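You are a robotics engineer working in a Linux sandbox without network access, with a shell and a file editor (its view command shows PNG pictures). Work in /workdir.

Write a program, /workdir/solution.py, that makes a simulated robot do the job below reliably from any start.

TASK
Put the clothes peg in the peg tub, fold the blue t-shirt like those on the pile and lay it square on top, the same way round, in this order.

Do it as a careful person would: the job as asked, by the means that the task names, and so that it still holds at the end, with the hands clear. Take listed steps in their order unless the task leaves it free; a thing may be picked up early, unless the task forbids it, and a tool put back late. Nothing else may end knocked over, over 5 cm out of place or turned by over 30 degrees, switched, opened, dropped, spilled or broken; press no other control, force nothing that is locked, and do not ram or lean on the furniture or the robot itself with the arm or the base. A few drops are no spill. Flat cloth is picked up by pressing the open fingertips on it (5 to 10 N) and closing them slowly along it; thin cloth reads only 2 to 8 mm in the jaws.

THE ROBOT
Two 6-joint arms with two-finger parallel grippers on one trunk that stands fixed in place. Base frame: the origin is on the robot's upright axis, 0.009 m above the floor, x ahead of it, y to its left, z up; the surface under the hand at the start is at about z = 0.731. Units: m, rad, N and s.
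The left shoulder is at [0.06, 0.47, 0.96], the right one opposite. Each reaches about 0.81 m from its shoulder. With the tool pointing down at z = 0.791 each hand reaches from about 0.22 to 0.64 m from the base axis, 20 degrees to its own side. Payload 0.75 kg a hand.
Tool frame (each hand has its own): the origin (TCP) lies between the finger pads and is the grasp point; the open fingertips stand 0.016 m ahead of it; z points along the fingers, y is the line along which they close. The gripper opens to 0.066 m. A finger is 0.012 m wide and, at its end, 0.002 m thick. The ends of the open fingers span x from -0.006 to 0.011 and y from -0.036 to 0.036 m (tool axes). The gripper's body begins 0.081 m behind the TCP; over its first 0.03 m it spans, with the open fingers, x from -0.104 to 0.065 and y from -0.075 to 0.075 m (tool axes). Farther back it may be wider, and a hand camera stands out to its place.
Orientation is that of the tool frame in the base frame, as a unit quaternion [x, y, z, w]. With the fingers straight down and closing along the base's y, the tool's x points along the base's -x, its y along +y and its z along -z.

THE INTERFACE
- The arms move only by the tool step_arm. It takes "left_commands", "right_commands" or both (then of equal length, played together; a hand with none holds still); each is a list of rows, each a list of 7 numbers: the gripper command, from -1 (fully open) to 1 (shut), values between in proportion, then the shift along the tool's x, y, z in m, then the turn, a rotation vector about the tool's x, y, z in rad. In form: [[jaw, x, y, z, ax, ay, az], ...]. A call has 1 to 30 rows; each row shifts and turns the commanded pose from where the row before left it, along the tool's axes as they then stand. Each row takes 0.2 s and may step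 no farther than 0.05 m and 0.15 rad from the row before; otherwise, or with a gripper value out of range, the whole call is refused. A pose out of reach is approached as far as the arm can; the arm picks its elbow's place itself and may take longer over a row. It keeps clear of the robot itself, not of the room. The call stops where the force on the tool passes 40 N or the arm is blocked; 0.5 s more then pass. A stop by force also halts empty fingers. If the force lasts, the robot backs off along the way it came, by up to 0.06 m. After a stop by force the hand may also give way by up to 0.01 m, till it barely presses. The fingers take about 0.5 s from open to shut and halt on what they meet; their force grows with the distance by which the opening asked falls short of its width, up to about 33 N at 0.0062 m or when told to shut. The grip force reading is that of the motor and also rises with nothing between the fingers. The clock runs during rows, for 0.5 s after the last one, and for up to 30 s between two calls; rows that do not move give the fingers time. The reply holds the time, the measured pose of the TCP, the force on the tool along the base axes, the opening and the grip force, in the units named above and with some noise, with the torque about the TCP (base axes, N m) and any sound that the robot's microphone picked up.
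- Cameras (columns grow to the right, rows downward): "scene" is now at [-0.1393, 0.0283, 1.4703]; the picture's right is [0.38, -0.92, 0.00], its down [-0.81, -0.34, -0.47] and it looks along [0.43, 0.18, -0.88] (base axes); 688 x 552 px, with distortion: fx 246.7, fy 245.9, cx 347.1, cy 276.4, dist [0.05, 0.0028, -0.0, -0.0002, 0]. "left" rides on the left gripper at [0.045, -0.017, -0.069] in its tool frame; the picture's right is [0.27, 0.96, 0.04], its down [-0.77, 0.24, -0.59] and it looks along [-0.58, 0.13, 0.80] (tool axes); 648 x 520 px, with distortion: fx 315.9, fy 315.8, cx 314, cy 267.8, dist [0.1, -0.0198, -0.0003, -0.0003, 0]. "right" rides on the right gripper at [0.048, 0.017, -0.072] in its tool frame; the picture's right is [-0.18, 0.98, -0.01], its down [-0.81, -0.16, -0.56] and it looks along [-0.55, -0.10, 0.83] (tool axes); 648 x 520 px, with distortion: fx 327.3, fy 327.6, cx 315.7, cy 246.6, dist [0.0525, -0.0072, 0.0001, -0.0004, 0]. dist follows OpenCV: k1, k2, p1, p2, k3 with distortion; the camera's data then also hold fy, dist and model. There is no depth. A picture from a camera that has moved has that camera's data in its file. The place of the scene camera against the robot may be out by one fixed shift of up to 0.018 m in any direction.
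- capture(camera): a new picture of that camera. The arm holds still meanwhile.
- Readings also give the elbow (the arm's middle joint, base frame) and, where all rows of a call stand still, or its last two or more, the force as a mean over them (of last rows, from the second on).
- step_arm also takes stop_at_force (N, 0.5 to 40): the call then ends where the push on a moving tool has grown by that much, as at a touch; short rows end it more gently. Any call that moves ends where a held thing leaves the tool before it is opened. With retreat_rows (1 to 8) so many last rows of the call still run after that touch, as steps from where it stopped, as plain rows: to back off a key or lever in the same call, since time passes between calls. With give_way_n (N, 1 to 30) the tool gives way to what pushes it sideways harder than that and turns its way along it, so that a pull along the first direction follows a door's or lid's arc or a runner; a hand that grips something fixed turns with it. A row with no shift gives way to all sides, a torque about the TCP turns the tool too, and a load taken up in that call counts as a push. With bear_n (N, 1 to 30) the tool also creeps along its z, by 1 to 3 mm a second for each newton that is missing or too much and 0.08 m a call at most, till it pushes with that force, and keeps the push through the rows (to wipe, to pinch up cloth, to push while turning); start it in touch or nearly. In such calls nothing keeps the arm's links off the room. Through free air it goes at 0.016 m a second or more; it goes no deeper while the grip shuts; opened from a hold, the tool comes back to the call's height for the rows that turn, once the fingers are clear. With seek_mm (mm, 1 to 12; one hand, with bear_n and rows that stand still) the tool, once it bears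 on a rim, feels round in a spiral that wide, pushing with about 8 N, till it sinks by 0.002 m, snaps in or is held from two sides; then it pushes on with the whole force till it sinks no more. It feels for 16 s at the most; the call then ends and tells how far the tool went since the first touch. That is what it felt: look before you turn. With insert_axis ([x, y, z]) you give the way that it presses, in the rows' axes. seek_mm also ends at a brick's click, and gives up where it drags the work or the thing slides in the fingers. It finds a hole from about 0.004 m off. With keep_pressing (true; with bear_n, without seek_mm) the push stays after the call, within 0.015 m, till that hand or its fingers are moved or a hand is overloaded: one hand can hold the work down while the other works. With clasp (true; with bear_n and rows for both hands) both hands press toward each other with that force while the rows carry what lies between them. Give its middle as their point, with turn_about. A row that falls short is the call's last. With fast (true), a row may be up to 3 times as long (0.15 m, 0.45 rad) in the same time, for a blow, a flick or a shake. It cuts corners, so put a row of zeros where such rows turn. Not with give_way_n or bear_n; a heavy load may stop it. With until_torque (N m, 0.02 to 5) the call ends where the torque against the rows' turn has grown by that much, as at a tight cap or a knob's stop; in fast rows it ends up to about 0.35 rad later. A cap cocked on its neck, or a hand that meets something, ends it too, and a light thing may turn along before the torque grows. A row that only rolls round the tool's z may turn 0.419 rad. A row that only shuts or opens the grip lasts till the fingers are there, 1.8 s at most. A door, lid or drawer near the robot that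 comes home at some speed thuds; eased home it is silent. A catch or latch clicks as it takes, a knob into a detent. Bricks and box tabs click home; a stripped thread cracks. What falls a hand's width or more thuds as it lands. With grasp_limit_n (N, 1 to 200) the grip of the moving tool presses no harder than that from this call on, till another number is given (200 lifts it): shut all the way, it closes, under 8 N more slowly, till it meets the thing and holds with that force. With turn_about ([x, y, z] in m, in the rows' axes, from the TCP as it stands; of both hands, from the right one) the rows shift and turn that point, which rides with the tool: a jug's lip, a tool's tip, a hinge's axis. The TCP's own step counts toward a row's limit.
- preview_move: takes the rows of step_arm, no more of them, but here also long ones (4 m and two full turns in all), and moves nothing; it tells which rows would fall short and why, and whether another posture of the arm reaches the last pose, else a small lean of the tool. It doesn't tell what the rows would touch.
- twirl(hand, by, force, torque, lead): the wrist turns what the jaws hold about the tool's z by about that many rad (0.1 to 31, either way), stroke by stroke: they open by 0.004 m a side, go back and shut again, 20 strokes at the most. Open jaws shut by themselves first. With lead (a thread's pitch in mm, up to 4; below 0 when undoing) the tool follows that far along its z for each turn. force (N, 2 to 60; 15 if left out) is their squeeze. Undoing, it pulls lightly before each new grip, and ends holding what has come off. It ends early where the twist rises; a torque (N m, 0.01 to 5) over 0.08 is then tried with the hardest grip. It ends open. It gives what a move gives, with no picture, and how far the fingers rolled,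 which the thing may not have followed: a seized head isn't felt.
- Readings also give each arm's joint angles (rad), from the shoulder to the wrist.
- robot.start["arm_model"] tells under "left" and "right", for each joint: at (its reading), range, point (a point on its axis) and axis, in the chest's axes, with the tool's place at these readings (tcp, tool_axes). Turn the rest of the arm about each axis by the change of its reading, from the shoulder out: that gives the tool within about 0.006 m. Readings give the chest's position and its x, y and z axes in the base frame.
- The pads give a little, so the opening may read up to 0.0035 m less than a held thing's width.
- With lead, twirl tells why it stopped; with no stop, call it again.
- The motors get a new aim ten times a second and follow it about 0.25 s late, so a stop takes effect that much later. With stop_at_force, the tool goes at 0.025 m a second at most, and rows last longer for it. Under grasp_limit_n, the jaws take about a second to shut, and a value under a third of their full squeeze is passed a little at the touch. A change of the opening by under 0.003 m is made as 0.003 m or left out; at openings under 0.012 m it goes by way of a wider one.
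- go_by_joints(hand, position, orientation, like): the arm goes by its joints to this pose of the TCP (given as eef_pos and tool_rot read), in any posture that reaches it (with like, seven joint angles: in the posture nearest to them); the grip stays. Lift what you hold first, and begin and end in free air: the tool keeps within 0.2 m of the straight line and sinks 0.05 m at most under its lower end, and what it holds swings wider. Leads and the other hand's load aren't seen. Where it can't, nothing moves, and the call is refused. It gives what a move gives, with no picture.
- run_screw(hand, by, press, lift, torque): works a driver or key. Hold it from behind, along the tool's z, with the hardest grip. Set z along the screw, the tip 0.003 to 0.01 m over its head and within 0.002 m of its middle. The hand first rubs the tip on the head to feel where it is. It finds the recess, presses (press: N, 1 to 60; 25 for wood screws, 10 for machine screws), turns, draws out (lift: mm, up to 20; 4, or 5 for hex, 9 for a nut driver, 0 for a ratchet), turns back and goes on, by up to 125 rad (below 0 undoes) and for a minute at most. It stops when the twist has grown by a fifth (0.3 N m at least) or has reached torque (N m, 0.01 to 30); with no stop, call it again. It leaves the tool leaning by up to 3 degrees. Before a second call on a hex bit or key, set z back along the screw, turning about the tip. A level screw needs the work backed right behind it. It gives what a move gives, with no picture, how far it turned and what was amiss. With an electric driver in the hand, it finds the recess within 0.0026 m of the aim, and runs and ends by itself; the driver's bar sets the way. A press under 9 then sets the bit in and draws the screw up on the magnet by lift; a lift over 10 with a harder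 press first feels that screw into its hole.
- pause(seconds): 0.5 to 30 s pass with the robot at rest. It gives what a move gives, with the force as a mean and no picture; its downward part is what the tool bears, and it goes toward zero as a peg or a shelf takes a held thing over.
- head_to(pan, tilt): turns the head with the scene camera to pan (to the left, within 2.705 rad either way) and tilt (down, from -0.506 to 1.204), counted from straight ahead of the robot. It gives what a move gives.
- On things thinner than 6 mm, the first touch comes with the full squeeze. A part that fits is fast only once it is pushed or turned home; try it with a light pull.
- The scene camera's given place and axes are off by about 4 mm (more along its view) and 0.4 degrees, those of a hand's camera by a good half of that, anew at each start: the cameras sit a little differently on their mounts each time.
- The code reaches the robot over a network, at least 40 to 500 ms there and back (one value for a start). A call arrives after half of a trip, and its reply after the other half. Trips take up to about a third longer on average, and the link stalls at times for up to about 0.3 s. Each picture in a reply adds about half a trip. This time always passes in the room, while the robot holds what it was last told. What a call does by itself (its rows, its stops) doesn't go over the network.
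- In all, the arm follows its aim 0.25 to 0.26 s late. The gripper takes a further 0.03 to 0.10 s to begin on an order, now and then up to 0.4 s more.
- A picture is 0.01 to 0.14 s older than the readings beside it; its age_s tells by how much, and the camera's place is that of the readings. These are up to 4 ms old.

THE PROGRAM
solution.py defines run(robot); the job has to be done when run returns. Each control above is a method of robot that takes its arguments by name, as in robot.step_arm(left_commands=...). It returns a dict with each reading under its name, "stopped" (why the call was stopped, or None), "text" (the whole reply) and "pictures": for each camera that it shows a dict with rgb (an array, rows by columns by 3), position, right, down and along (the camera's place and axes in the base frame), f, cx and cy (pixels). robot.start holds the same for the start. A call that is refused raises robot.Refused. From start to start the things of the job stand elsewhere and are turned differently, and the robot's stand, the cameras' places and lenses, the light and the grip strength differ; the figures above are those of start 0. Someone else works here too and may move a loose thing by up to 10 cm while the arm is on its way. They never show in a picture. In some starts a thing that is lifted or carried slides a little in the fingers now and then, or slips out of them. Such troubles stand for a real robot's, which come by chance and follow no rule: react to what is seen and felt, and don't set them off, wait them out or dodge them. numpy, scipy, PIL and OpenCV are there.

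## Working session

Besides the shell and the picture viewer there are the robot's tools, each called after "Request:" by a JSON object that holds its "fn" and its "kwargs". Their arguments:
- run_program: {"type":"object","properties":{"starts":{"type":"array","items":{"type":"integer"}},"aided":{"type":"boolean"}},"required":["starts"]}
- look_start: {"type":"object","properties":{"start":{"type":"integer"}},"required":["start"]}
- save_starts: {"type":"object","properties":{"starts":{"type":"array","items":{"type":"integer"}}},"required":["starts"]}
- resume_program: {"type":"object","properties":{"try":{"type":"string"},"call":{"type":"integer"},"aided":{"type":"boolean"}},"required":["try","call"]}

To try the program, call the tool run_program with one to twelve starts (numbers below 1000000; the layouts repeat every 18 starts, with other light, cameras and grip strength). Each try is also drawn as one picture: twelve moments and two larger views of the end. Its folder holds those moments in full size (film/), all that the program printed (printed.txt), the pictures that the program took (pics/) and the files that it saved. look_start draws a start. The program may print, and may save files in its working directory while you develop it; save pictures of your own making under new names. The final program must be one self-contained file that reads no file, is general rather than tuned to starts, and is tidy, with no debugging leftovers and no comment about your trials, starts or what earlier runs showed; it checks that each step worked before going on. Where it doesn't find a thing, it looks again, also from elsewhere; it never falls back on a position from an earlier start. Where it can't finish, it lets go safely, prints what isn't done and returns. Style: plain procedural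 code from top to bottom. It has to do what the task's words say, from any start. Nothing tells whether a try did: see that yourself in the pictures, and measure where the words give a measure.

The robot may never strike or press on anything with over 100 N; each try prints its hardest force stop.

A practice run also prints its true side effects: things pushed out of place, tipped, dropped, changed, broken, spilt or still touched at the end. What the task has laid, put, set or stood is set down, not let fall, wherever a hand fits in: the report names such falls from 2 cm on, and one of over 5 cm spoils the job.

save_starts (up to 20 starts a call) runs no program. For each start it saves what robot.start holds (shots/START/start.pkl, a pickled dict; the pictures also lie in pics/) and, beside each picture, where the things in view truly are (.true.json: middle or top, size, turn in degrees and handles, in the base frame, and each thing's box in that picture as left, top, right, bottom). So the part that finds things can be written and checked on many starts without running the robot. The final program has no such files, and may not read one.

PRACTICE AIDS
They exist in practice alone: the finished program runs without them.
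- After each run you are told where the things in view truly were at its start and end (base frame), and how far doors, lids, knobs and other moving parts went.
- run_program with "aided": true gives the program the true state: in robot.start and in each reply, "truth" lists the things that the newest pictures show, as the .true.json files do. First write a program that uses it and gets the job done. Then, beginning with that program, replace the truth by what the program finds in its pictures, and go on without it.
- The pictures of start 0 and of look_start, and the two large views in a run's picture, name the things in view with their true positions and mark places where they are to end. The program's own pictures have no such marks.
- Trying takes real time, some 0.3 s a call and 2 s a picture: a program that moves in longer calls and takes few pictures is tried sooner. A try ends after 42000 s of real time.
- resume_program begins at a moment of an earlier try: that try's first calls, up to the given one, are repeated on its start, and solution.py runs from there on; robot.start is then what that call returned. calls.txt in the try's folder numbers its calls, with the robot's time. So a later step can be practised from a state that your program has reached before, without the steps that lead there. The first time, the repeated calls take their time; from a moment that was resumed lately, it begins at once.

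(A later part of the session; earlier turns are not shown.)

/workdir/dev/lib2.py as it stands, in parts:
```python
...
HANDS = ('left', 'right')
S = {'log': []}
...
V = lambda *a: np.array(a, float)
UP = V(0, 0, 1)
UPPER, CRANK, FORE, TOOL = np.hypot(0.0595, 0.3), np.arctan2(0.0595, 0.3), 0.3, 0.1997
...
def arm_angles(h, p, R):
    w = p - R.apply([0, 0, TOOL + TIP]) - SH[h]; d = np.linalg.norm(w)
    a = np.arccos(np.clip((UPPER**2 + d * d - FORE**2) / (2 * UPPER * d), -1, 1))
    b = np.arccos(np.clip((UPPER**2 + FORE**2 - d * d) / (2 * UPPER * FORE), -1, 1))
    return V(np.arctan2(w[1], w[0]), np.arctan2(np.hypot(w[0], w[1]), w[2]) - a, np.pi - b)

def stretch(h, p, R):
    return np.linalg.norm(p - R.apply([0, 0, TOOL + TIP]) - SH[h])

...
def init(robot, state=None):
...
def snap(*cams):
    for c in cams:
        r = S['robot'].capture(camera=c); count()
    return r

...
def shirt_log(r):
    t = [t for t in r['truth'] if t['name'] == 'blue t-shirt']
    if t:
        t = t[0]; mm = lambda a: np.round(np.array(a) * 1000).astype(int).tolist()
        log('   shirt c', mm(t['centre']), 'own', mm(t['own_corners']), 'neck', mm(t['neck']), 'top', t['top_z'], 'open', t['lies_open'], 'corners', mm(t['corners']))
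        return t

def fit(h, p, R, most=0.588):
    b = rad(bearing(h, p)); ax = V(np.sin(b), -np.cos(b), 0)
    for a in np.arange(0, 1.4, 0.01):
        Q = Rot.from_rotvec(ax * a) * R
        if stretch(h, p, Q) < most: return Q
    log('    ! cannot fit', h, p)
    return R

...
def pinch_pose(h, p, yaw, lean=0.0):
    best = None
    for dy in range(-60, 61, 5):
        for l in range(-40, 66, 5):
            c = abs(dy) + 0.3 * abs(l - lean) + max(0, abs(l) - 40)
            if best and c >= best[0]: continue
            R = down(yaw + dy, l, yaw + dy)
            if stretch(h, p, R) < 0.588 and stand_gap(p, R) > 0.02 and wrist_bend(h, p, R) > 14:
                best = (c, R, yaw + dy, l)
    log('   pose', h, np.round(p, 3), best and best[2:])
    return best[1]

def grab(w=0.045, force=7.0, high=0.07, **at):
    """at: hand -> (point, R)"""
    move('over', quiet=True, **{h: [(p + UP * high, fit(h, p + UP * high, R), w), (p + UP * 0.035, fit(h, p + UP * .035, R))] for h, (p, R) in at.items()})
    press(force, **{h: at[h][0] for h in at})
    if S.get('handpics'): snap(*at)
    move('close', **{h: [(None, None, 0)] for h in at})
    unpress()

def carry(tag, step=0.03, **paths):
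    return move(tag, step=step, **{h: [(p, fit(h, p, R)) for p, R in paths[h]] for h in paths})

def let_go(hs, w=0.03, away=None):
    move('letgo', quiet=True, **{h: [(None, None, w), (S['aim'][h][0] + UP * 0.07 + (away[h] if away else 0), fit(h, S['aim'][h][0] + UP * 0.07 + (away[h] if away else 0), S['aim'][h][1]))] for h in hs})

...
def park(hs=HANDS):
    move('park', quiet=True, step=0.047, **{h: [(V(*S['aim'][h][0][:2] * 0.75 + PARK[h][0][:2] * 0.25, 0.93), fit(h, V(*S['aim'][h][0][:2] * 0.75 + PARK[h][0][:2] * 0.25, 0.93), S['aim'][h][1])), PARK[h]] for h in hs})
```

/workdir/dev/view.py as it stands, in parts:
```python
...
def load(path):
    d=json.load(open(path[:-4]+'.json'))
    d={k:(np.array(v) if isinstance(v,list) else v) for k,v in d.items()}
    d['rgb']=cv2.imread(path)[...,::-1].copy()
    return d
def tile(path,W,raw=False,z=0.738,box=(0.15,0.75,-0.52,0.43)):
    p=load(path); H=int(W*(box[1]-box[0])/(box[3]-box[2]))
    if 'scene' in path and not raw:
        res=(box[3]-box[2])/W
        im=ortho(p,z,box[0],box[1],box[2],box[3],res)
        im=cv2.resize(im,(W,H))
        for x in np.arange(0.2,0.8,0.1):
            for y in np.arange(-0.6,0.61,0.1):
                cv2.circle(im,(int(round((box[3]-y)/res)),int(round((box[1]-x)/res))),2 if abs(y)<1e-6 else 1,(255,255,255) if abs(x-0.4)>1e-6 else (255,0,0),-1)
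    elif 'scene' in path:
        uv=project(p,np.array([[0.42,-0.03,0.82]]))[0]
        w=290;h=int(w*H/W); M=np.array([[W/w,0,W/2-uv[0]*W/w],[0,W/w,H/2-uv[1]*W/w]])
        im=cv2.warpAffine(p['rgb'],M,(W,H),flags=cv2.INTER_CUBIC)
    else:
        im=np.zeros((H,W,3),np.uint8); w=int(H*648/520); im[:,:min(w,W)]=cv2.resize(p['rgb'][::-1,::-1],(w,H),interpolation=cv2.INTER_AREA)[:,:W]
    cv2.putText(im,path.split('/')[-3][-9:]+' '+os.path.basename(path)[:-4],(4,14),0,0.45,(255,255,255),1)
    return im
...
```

```bash
cd /workdir; cut -c1-150 runs/009_start2/log.txt; grep -E '!|close|lift' runs/009_start12/log.txt | cut -c1-150; RAW=1 W=380 C=5 python3 dev/view.py runs/009_start2 runs/009_start12
```

```text
   pose left [ 0.257 -0.034  0.735] (0, 0)
   pose right [ 0.646 -0.025  0.735] (20, 50)
  5 touch*  t  9.3 l [253 -30 737] e [-4  3  1] 1.0 Fz 10.9 w 43.3 s0.541
  5 touch*  t  9.3 r [643 -25 746] e [-4  0  2] 1.0 Fz 1.0 w 44.4 s0.585
    ! right hand out of reach, approached as far as the arm can: row 1 (row 1: joint 2 at its end (1 is at the shoulder); short by 0.011 m and 0.017 r
  7 press2  t 11.6 l [253 -30 737] e [ 0  1 -1] 0.3 Fz 6.4 w 43.2 s0.539
  7 press2  t 11.6 r [643 -25 744] e [0 0 5] 0.8 Fz 5.8 w 44.4 s0.585
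  8 close   t 17.2 l [255 -28 737] e [ 2  2 -1] 0.6 Fz 7.7 w 4.9 s0.539
  8 close   t 17.2 r [641 -22 744] e [-2  3  4] 1.5 Fz 5.1 w 3.1 s0.585
    ! cannot fit right [0.64598721 0.09451833 0.905     ]
  9 lift*   t 19.6 l [258  46 871] e [  6 -40 -34] 1.4 Fz -0.4 w 2.7 s0.458
  9 lift*   t 19.6 r [645  52 906] e [ -1 -43   1] 16.1 Fz 2.4 w 2.9 s0.671
    ! right hand out of reach, approached as far as the arm can: row 8 (row 8: joint 2 at its end (1 is at the shoulder); short by 0.004 m and 0.017 r
 11 lay     t 22.2 l [254 -94 753] e [-1  0  6] 0.5 Fz 0.3 w 2.7 s0.586
 11 lay     t 22.2 r [644 -73 745] e [-6 12 -6] 1.2 Fz 7.3 w 3.1 s0.549
   shirt c [433, 21, 740] own [[665, -30, 736], [654, 174, 740], [300, 233, 739], [329, -1, 736]] neck [237, -26, 737] top 0.758 open 0.79 corners [[2
   pose right [0.255 0.069 0.735] (0, 0)
   pose left [0.645 0.077 0.735] (-10, 40)
 23 press4  t 37.4 r [253  69 736] e [-2 -1 -5] 1.6 Fz 10.7 w 45.1 s0.574
 23 press4  t 37.4 l [641  73 741] e [-4 -4 -3] 1.3 Fz 9.7 w 44.7 s0.583
 24 close   t 43.0 r [253  69 735] e [-2  0 -6] 1.6 Fz 9.2 w 7.1 s0.574
 24 close   t 43.0 l [645  79 740] e [ 0  2 -4] 0.5 Fz 8.0 w 2.4 s0.583
    ! cannot fit left [ 0.64984355 -0.06245823  0.905     ]
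 25 lift*   t 45.2 r [259 -23 858] e [  3  47 -47] 2.4 Fz 0.3 w 3.1 s0.473
 25 lift*   t 45.2 l [648  -7 866] e [ -2  56 -39] 13.8 Fz 1.1 w 2.4 s0.690
    ! left hand out of reach, approached as far as the arm can: row 7 (row 7: joint 2 at its end (1 is at the shoulder); short by 0.009 m and 0.052 ra
 27 lay     t 47.3 r [252  71 752] e [-1  1  5] 0.8 Fz 0.3 w 3.1 s0.573
 27 lay     t 47.3 l [645  80 740] e [ -2   3 -11] 0.8 Fz 6.1 w 2.4 s0.584
   shirt c [433, -6, 746] own [[659, -19, 736], [654, -4, 739], [308, 67, 736], [330, 6, 736]] neck [237, -1, 737] top 0.769 open 0.5 corners [[251, -
   pose left [0.448 0.083 0.735] (-90, 35)
   pose right [ 0.452 -0.077  0.735] (90, 35)
 39 press4  t 62.5 l [450  85 744] e [ 1  2 -4] 1.3 Fz 0.9 w 45.7 s0.470
 39 press4  t 62.5 r [451 -74 746] e [-1  3  1] 0.5 Fz 8.8 w 44.9 s0.477
 40 close   t 64.3 l [450  85 743] e [ 1  1 -4] 1.2 Fz 1.1 w 0.0 s0.470
 40 close   t 64.3 r [451 -74 746] e [0 3 2] 0.7 Fz 6.5 w 6.1 s0.477
 41 lift    t 66.7 l [404  77 983] e [ 5 -5 -2] 0.9 Fz -0.4 w 0.0 s0.474
 41 lift    t 66.7 r [402 -78 984] e [ 1  0 -1] 0.7 Fz -2.4 w 6.1 s0.479
 43 lay     t 71.1 l [511  86 754] e [ 3  2 -1] 0.9 Fz 0.7 w 0.0 s0.520
 43 lay     t 71.1 r [511 -76 759] e [0 0 4] 0.7 Fz 1.8 w 6.1 s0.527
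   shirt c [395, -51, 755] own [[341, -111, 739], [438, -76, 736], [310, 38, 739], [363, -33, 755]] neck [307, -85, 744] top 0.796 open 0.26 corners [
  6 close   t 11.7 l [231 -37 739] e [-1  2 -1] 0.7 Fz 10.1 w 2.3 s0.558
  6 close   t 11.7 r [618 -17 746] e [-3  3 -1] 0.8 Fz 7.9 w 3.4 s0.586
    ! cannot fit right [0.61784605 0.09938696 0.908     ]
  7 lift*   t 13.9 l [229  39 873] e [  4 -41 -35] 0.8 Fz -0.8 w 2.3 s0.474
  7 lift*   t 13.9 r [618  56 878] e [  0 -44 -30] 14.1 Fz 0.4 w 3.0 s0.678
    ! right hand out of reach, approached as far as the arm can: row 8 (row 8: joint 2 at its end (1 is at the shoulder); short by 0.005 m and 0.035 r
 19 close   t 34.0 r [236  60 734] e [-1 -5 -6] 2.1 Fz 7.9 w 3.0 s0.584
 19 close   t 34.0 l [626  83 746] e [ 0 -2 -2] 0.6 Fz 5.9 w 4.9 s0.578
    ! cannot fit left [ 0.63466436 -0.05551073  0.908     ]
 20 lift*   t 36.1 r [241 -24 874] e [  0  51 -34] 1.7 Fz -0.6 w 3.0 s0.487
 20 lift*   t 36.1 l [631  -3 876] e [ -4  53 -32] 14.5 Fz 0.4 w 3.0 s0.692
    ! left hand out of reach, approached as far as the arm can: row 7 (row 7: joint 2 at its end (1 is at the shoulder); short by 0.011 m and 0.052 ra
 33 close   t 56.6 l [430 103 743] e [ 1  5 -5] 2.2 Fz 1.2 w 0.0 s0.446
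 33 close   t 56.6 r [438 -60 743] e [ 1  2 -3] 0.2 Fz 6.0 w 8.0 s0.473
 34 lift    t 59.0 l [384  92 988] e [ 4 -4  0] 1.4 Fz -1.2 w 0.0 s0.454
 34 lift    t 59.0 r [388 -62 985] e [ 1  3 -3] 0.7 Fz -1.6 w 7.6 s0.478
```

View /workdir/dev/t.png

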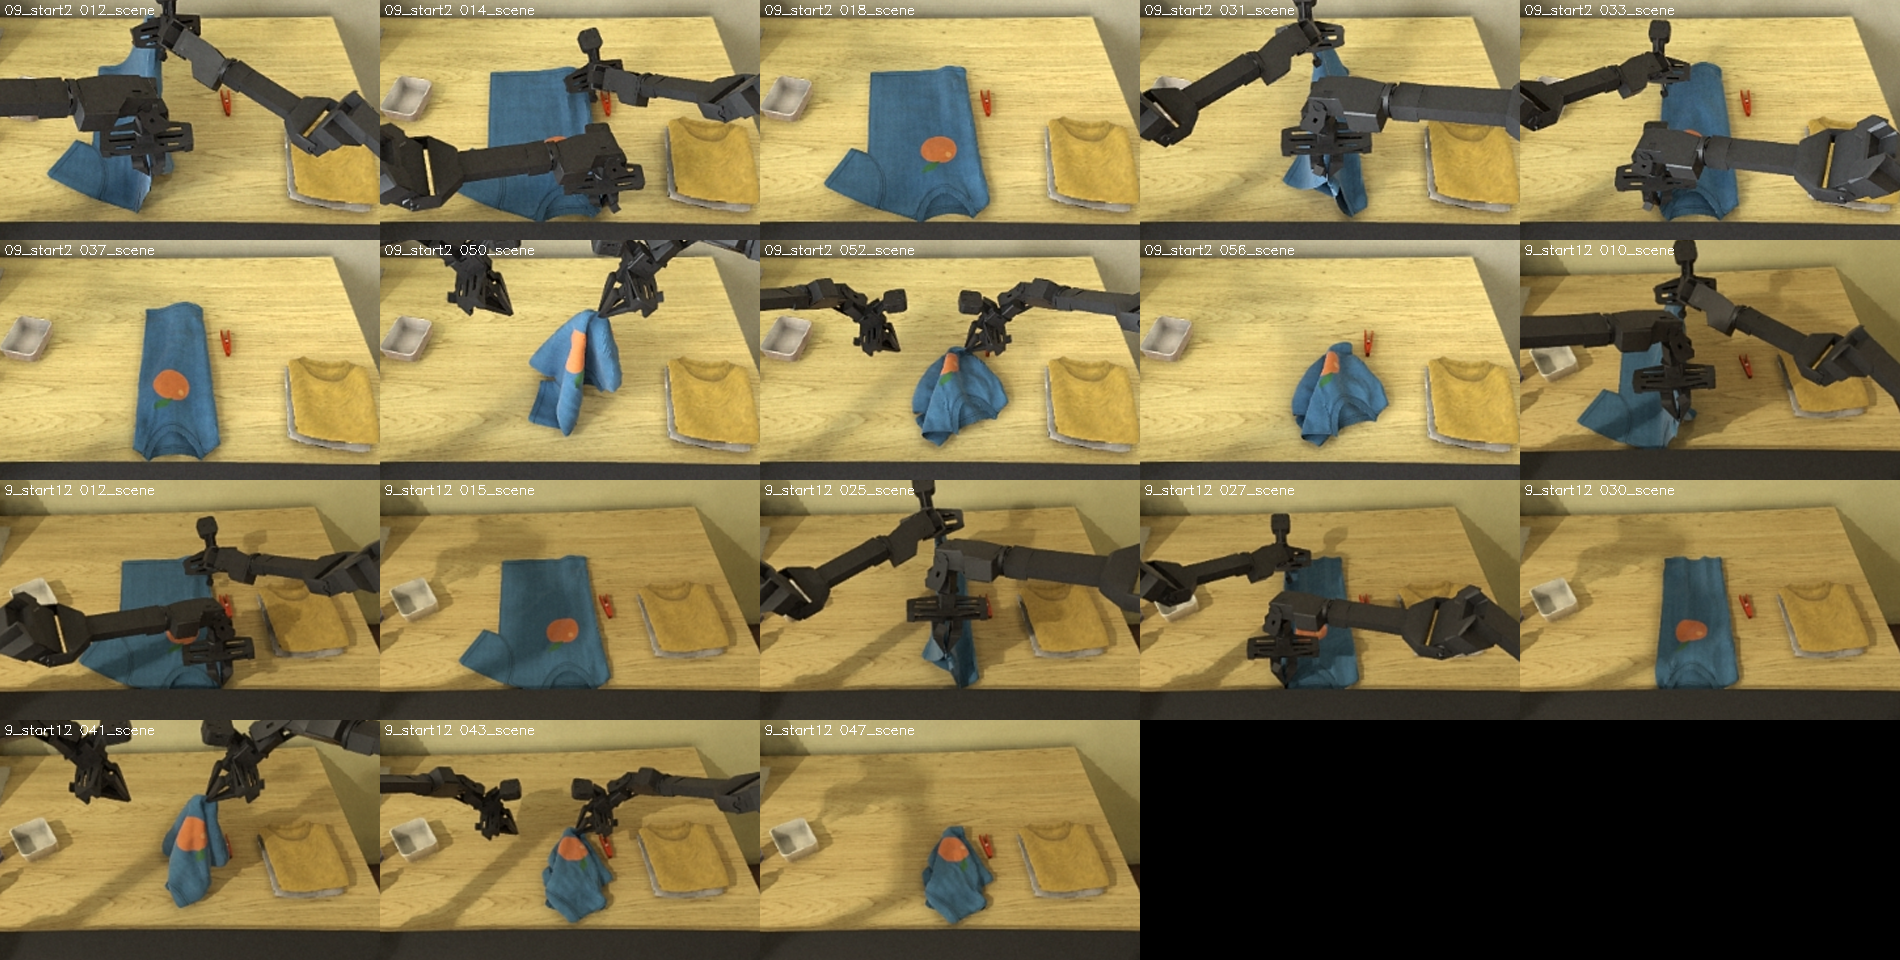

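```bash
cd /workdir; B='(0.17,0.72,-0.25,0.3)' W=450 C=4 python3 dev/view.py runs/009_start2 18 37 runs/009_start12 15 30; sed -n '20,36p' runs/009_start12/calls.txt | tr '\n' ';'; grep shirt runs/009_start12/log.txt | cut -c1-140; python3 - <<'E'
import pickle,numpy as np
st=pickle.load(open('runs/009_start12/state.pkl','rb'))
for k in range(25,34):
    s=pickle.loads(st[k]); print(k,np.round(s['aim']['left'][0],4),np.round(s['aim']['right'][0],4))
E
```

```text
20 36.1 s step_arm;21 36.1 s capture;22 38.1 s step_arm;23 38.1 s capture;24 39.5 s step_arm;25 42.9 s step_arm;26 42.9 s capture;27 46.7 s step_arm;28 47.6 s step_arm;29 48.8 s step_arm;30 49.5 s step_arm;31 50.3 s step_arm;32 51.0 s step_arm;33 56.6 s step_arm;34 59.0 s step_arm;35 59.0 s capture;36 63.2 s step_arm;   shirt c [416, 13, 742] own [[643, -28, 740], [638, 161, 740], [288, 227, 741], [303, -13, 739]] neck [221, -30, 740] top 0.757 open 0.79 
   shirt c [414, 3, 746] own [[638, -23, 740], [630, 49, 740], [299, 34, 739], [305, 1, 739]] neck [220, 8, 740] top 0.765 open 0.52 corners
   shirt c [381, -46, 758] own [[336, -78, 745], [398, 5, 740], [277, 17, 739], [351, -47, 759]] neck [296, -63, 742] top 0.797 open 0.23 co
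25 [0.36 0.5  0.98] [ 0.36 -0.52  0.98]
26 [0.36 0.5  0.98] [ 0.36 -0.52  0.98]
27 [0.429 0.098 0.773] [ 0.4365 -0.0619  0.773 ]
28 [0.429  0.098  0.7583] [ 0.4365 -0.0619  0.7583]
29 [0.429  0.098  0.7453] [ 0.4365 -0.0619  0.7453]
30 [0.429  0.098  0.7463] [ 0.4365 -0.0619  0.7453]
31 [0.429  0.098  0.7473] [ 0.4365 -0.0619  0.7463]
32 [0.429  0.098  0.7483] [ 0.4365 -0.0619  0.7463]
33 [0.429  0.098  0.7483] [ 0.4365 -0.0619  0.7463]
```

View /workdir/dev/t.png

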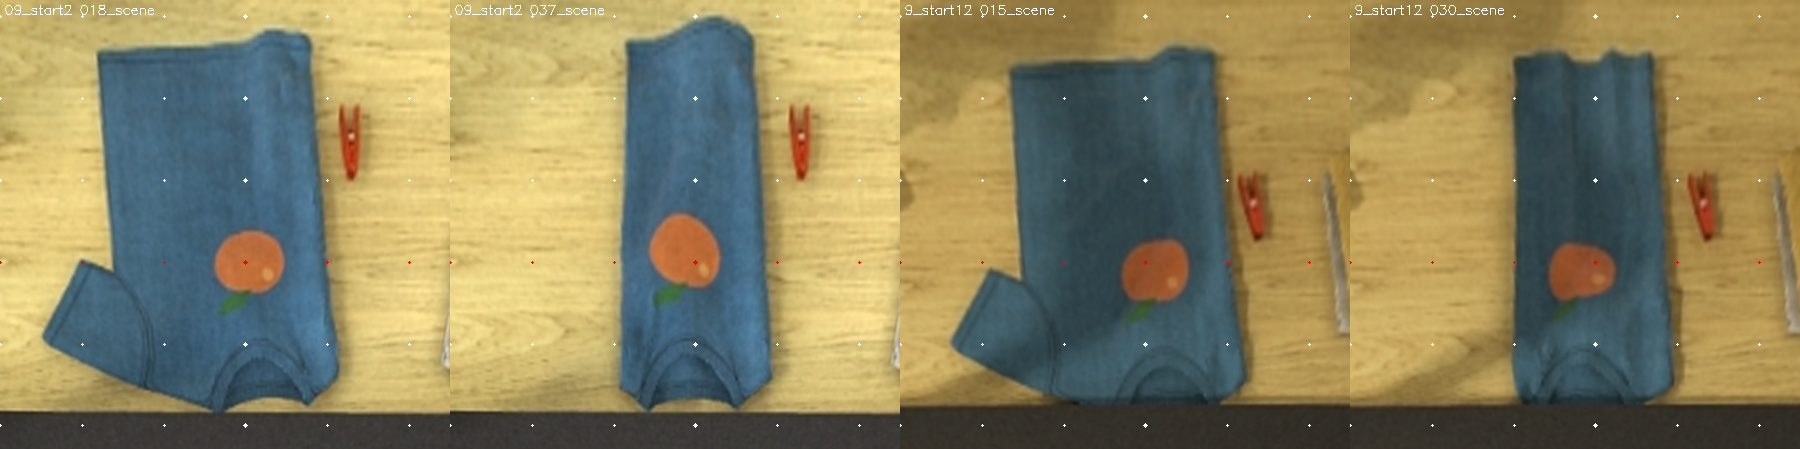

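```bash
cd /workdir; cat > dev/mk.py <<'E'
"""mk.py PLAN [RUN CALL]: lib2 + plan (+ embedded state) -> solution.py"""
import sys,pickle
s=open('dev/lib2.py').read()
st=pickle.load(open(sys.argv[2]+'/state.pkl','rb'))[int(sys.argv[3])] if len(sys.argv)>2 else None
open('solution.py','w').write(s+'\nSTATE=%r\n'%st+open(sys.argv[1]).read())
E
python3 - <<'E'
s=open('dev/lib2.py').read()
s=s.replace("def fit(h, p, R, most=0.588):","def reachable(h, p, R):\n    return stretch(h, p, R) < 0.592 and arm_angles(h, p, R)[1] - CRANK < 1.165\n\ndef fit(h, p, R):")
s=s.replace("if stretch(h, p, Q) < most: return Q","if reachable(h, p, Q): return Q").replace("if stretch(h, p, R) < 0.588 and stand_gap","if reachable(h, p, R) and stand_gap")
open('dev/lib2.py','w').write(s)
E
cat > dev/planH.py <<'E'
def run(robot):
    init(robot,STATE); zt=S['zt']; u=V(-1,0,0)
    a,b=V(.425,.075,zt),V(.428,-.065,zt)
    A,B=pinch_pose('left',a,-90,35),pinch_pose('right',b,90,35)
    S['handpics']=1
    grab(left=(a,A),right=(b,B))
    up=[(0,0.05),(0.05,0.25)]
    carry('lift',left=[(a+u*s+UP*z,A) for s,z in up],right=[(b+u*s+UP*z,B) for s,z in up])
    shirt_log(snap('scene','right'))
    dn=[(0.17,0.25),(0.13,0.2),(0.03,0.1),(-0.08,0.025)]
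    carry('lay',left=[(a+u*s+UP*z,A) for s,z in dn],right=[(b+u*s+UP*z,B) for s,z in dn])
    snap('scene','right')
    let_go(HANDS); snap('right'); park()
    shirt_log(snap('scene'))
E
python3 dev/mk.py dev/planH.py runs/009_start12 25
```

```text
(no output)
```

Request:
{"fn": "resume_program", "kwargs": {"try": "009_start12", "call": 25, "aided": true}}

```text
start 12: the program ran to its end; ended at 71 s after 16 calls; force stops 0; side effects: none; picture: runs/010_start12/film.png
truly, at the start (base frame, m): clothes peg middle [0.462, -0.138, 0.746], turned 12.0 degrees; peg tub top [0.472, 0.372, 0.742], turned -57.0 degrees; blue t-shirt middle [0.41, 0.064, 0.74], its own corners (two of the hem, then the upper outer ends) [[0.65, -0.091, 0.74], [0.634, 0.242, 0.74], [0.284, 0.311, 0.741], [0.308, -0.193, 0.741]], the middle of its top edge [0.208, 0.055, 0.74], 100% lying open; peg tub middle [0.472, 0.372, 0.759], turned -57.0 degrees; vinegar bottle middle [0.427, 0.47, 0.788], turned -69.0 degrees; oil bottle middle [0.323, 0.46, 0.788], turned -103.0 degrees; folded yellow t-shirt middle [0.421, -0.323, 0.769], turned -84.0 degrees; folded white t-shirt middle [0.421, -0.318, 0.748], turned -87.0 degrees; red cap middle [0.464, 0.592, 0.748], turned -126.0 degrees; cruet stand middle [0.321, 0.615, 0.805], turned -97.0 degrees
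truly, at the end (base frame, m): clothes peg middle [0.462, -0.138, 0.746], turned 12.0 degrees; peg tub top [0.472, 0.372, 0.742], turned -57.0 degrees; blue t-shirt middle [0.429, 0.006, 0.753], its own corners (two of the hem, then the upper outer ends) [[0.341, -0.062, 0.743], [0.354, 0.084, 0.74], [0.362, 0.031, 0.744], [0.373, -0.03, 0.751]], the middle of its top edge [0.326, 0.007, 0.74], 30% lying open; oil bottle middle [0.323, 0.46, 0.788], turned -103.0 degrees; vinegar bottle middle [0.427, 0.47, 0.788], turned -69.0 degrees; cruet stand middle [0.321, 0.615, 0.805], turned -97.0 degrees; red cap middle [0.464, 0.592, 0.748], turned -126.0 degrees; peg tub middle [0.472, 0.372, 0.759], turned -57.0 degrees; folded yellow t-shirt middle [0.421, -0.323, 0.769], turned -84.0 degrees; pepper shaker middle [0.213, 0.609, 0.763], turned -72.0 degrees; folded white t-shirt middle [0.421, -0.318, 0.748], turned -87.0 degrees; salt shaker middle [0.223, 0.679, 0.763], turned -79.0 degrees; green cap middle [0.468, 0.702, 0.748], turned -85.0 degrees; cruet leaflet middle [0.69, 0.719, 0.863], turned -87.0 degrees
```

```bash
cd /workdir; r=$(ls -d runs/010*); cut -c1-150 $r/log.txt; RAW=1 W=450 C=4 python3 dev/view.py $r
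```

```text
   pose left [0.425 0.075 0.738] (-90, 35)
   pose right [ 0.428 -0.065  0.738] (90, 35)
 28 press0  t 48.3 l [425  78 743] e [ 0  3 -2] 2.0 Fz 9.9 w 45.2 s0.456
 28 press0  t 48.3 r [429 -66 743] e [ 1 -1 -2] 0.4 Fz 10.2 w 45.2 s0.465
 31 close   t 54.0 l [424  74 743] e [-1 -1 -2] 2.1 Fz 11.9 w 2.3 s0.456
 31 close   t 54.0 r [429 -63 743] e [ 1  2 -2] 0.2 Fz 6.7 w 7.2 s0.465
 32 lift    t 56.4 l [385  72 986] e [10 -3 -2] 1.4 Fz -1.3 w 2.3 s0.463
 32 lift    t 56.4 r [381 -62 987] e [ 3  3 -1] 0.5 Fz -1.5 w 6.8 s0.471
   shirt c [384, 2, 893] own [[390, -58, 784], [415, 78, 786], [401, 22, 810], [383, -23, 839]] neck [369, 4, 791] top 1.006 open 0.12 corners [[421, 
 35 lay     t 60.5 l [507  77 759] e [ 2  2 -4] 1.4 Fz 0.4 w 2.3 s0.522
 35 lay     t 60.5 r [512 -64 765] e [4 1 2] 0.6 Fz 0.9 w 6.8 s0.529
   shirt c [429, 6, 753] own [[341, -62, 743], [354, 84, 740], [362, 31, 744], [373, -30, 751]] neck [326, 7, 740] top 0.778 open 0.3 corners [[361, -
```

View /workdir/dev/t.png

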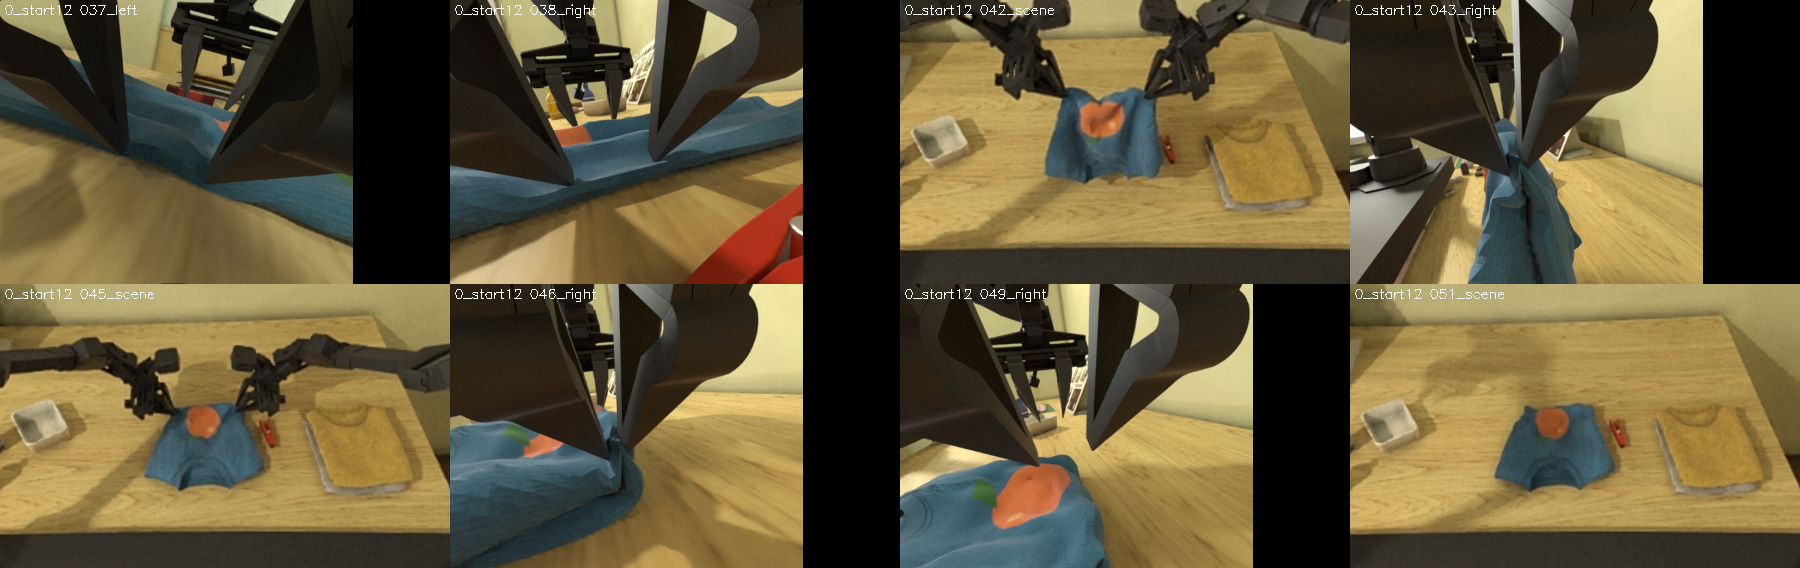

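```bash
cd /workdir; sed -i 's/z=0.738,box/z=float(os.environ.get("Z",0.738)),box/' dev/view.py; Z=0.752 B='(0.22,0.62,-0.48,0.2)' W=1000 C=1 python3 dev/view.py runs/010_start12 51
```

```text
(no output)
```

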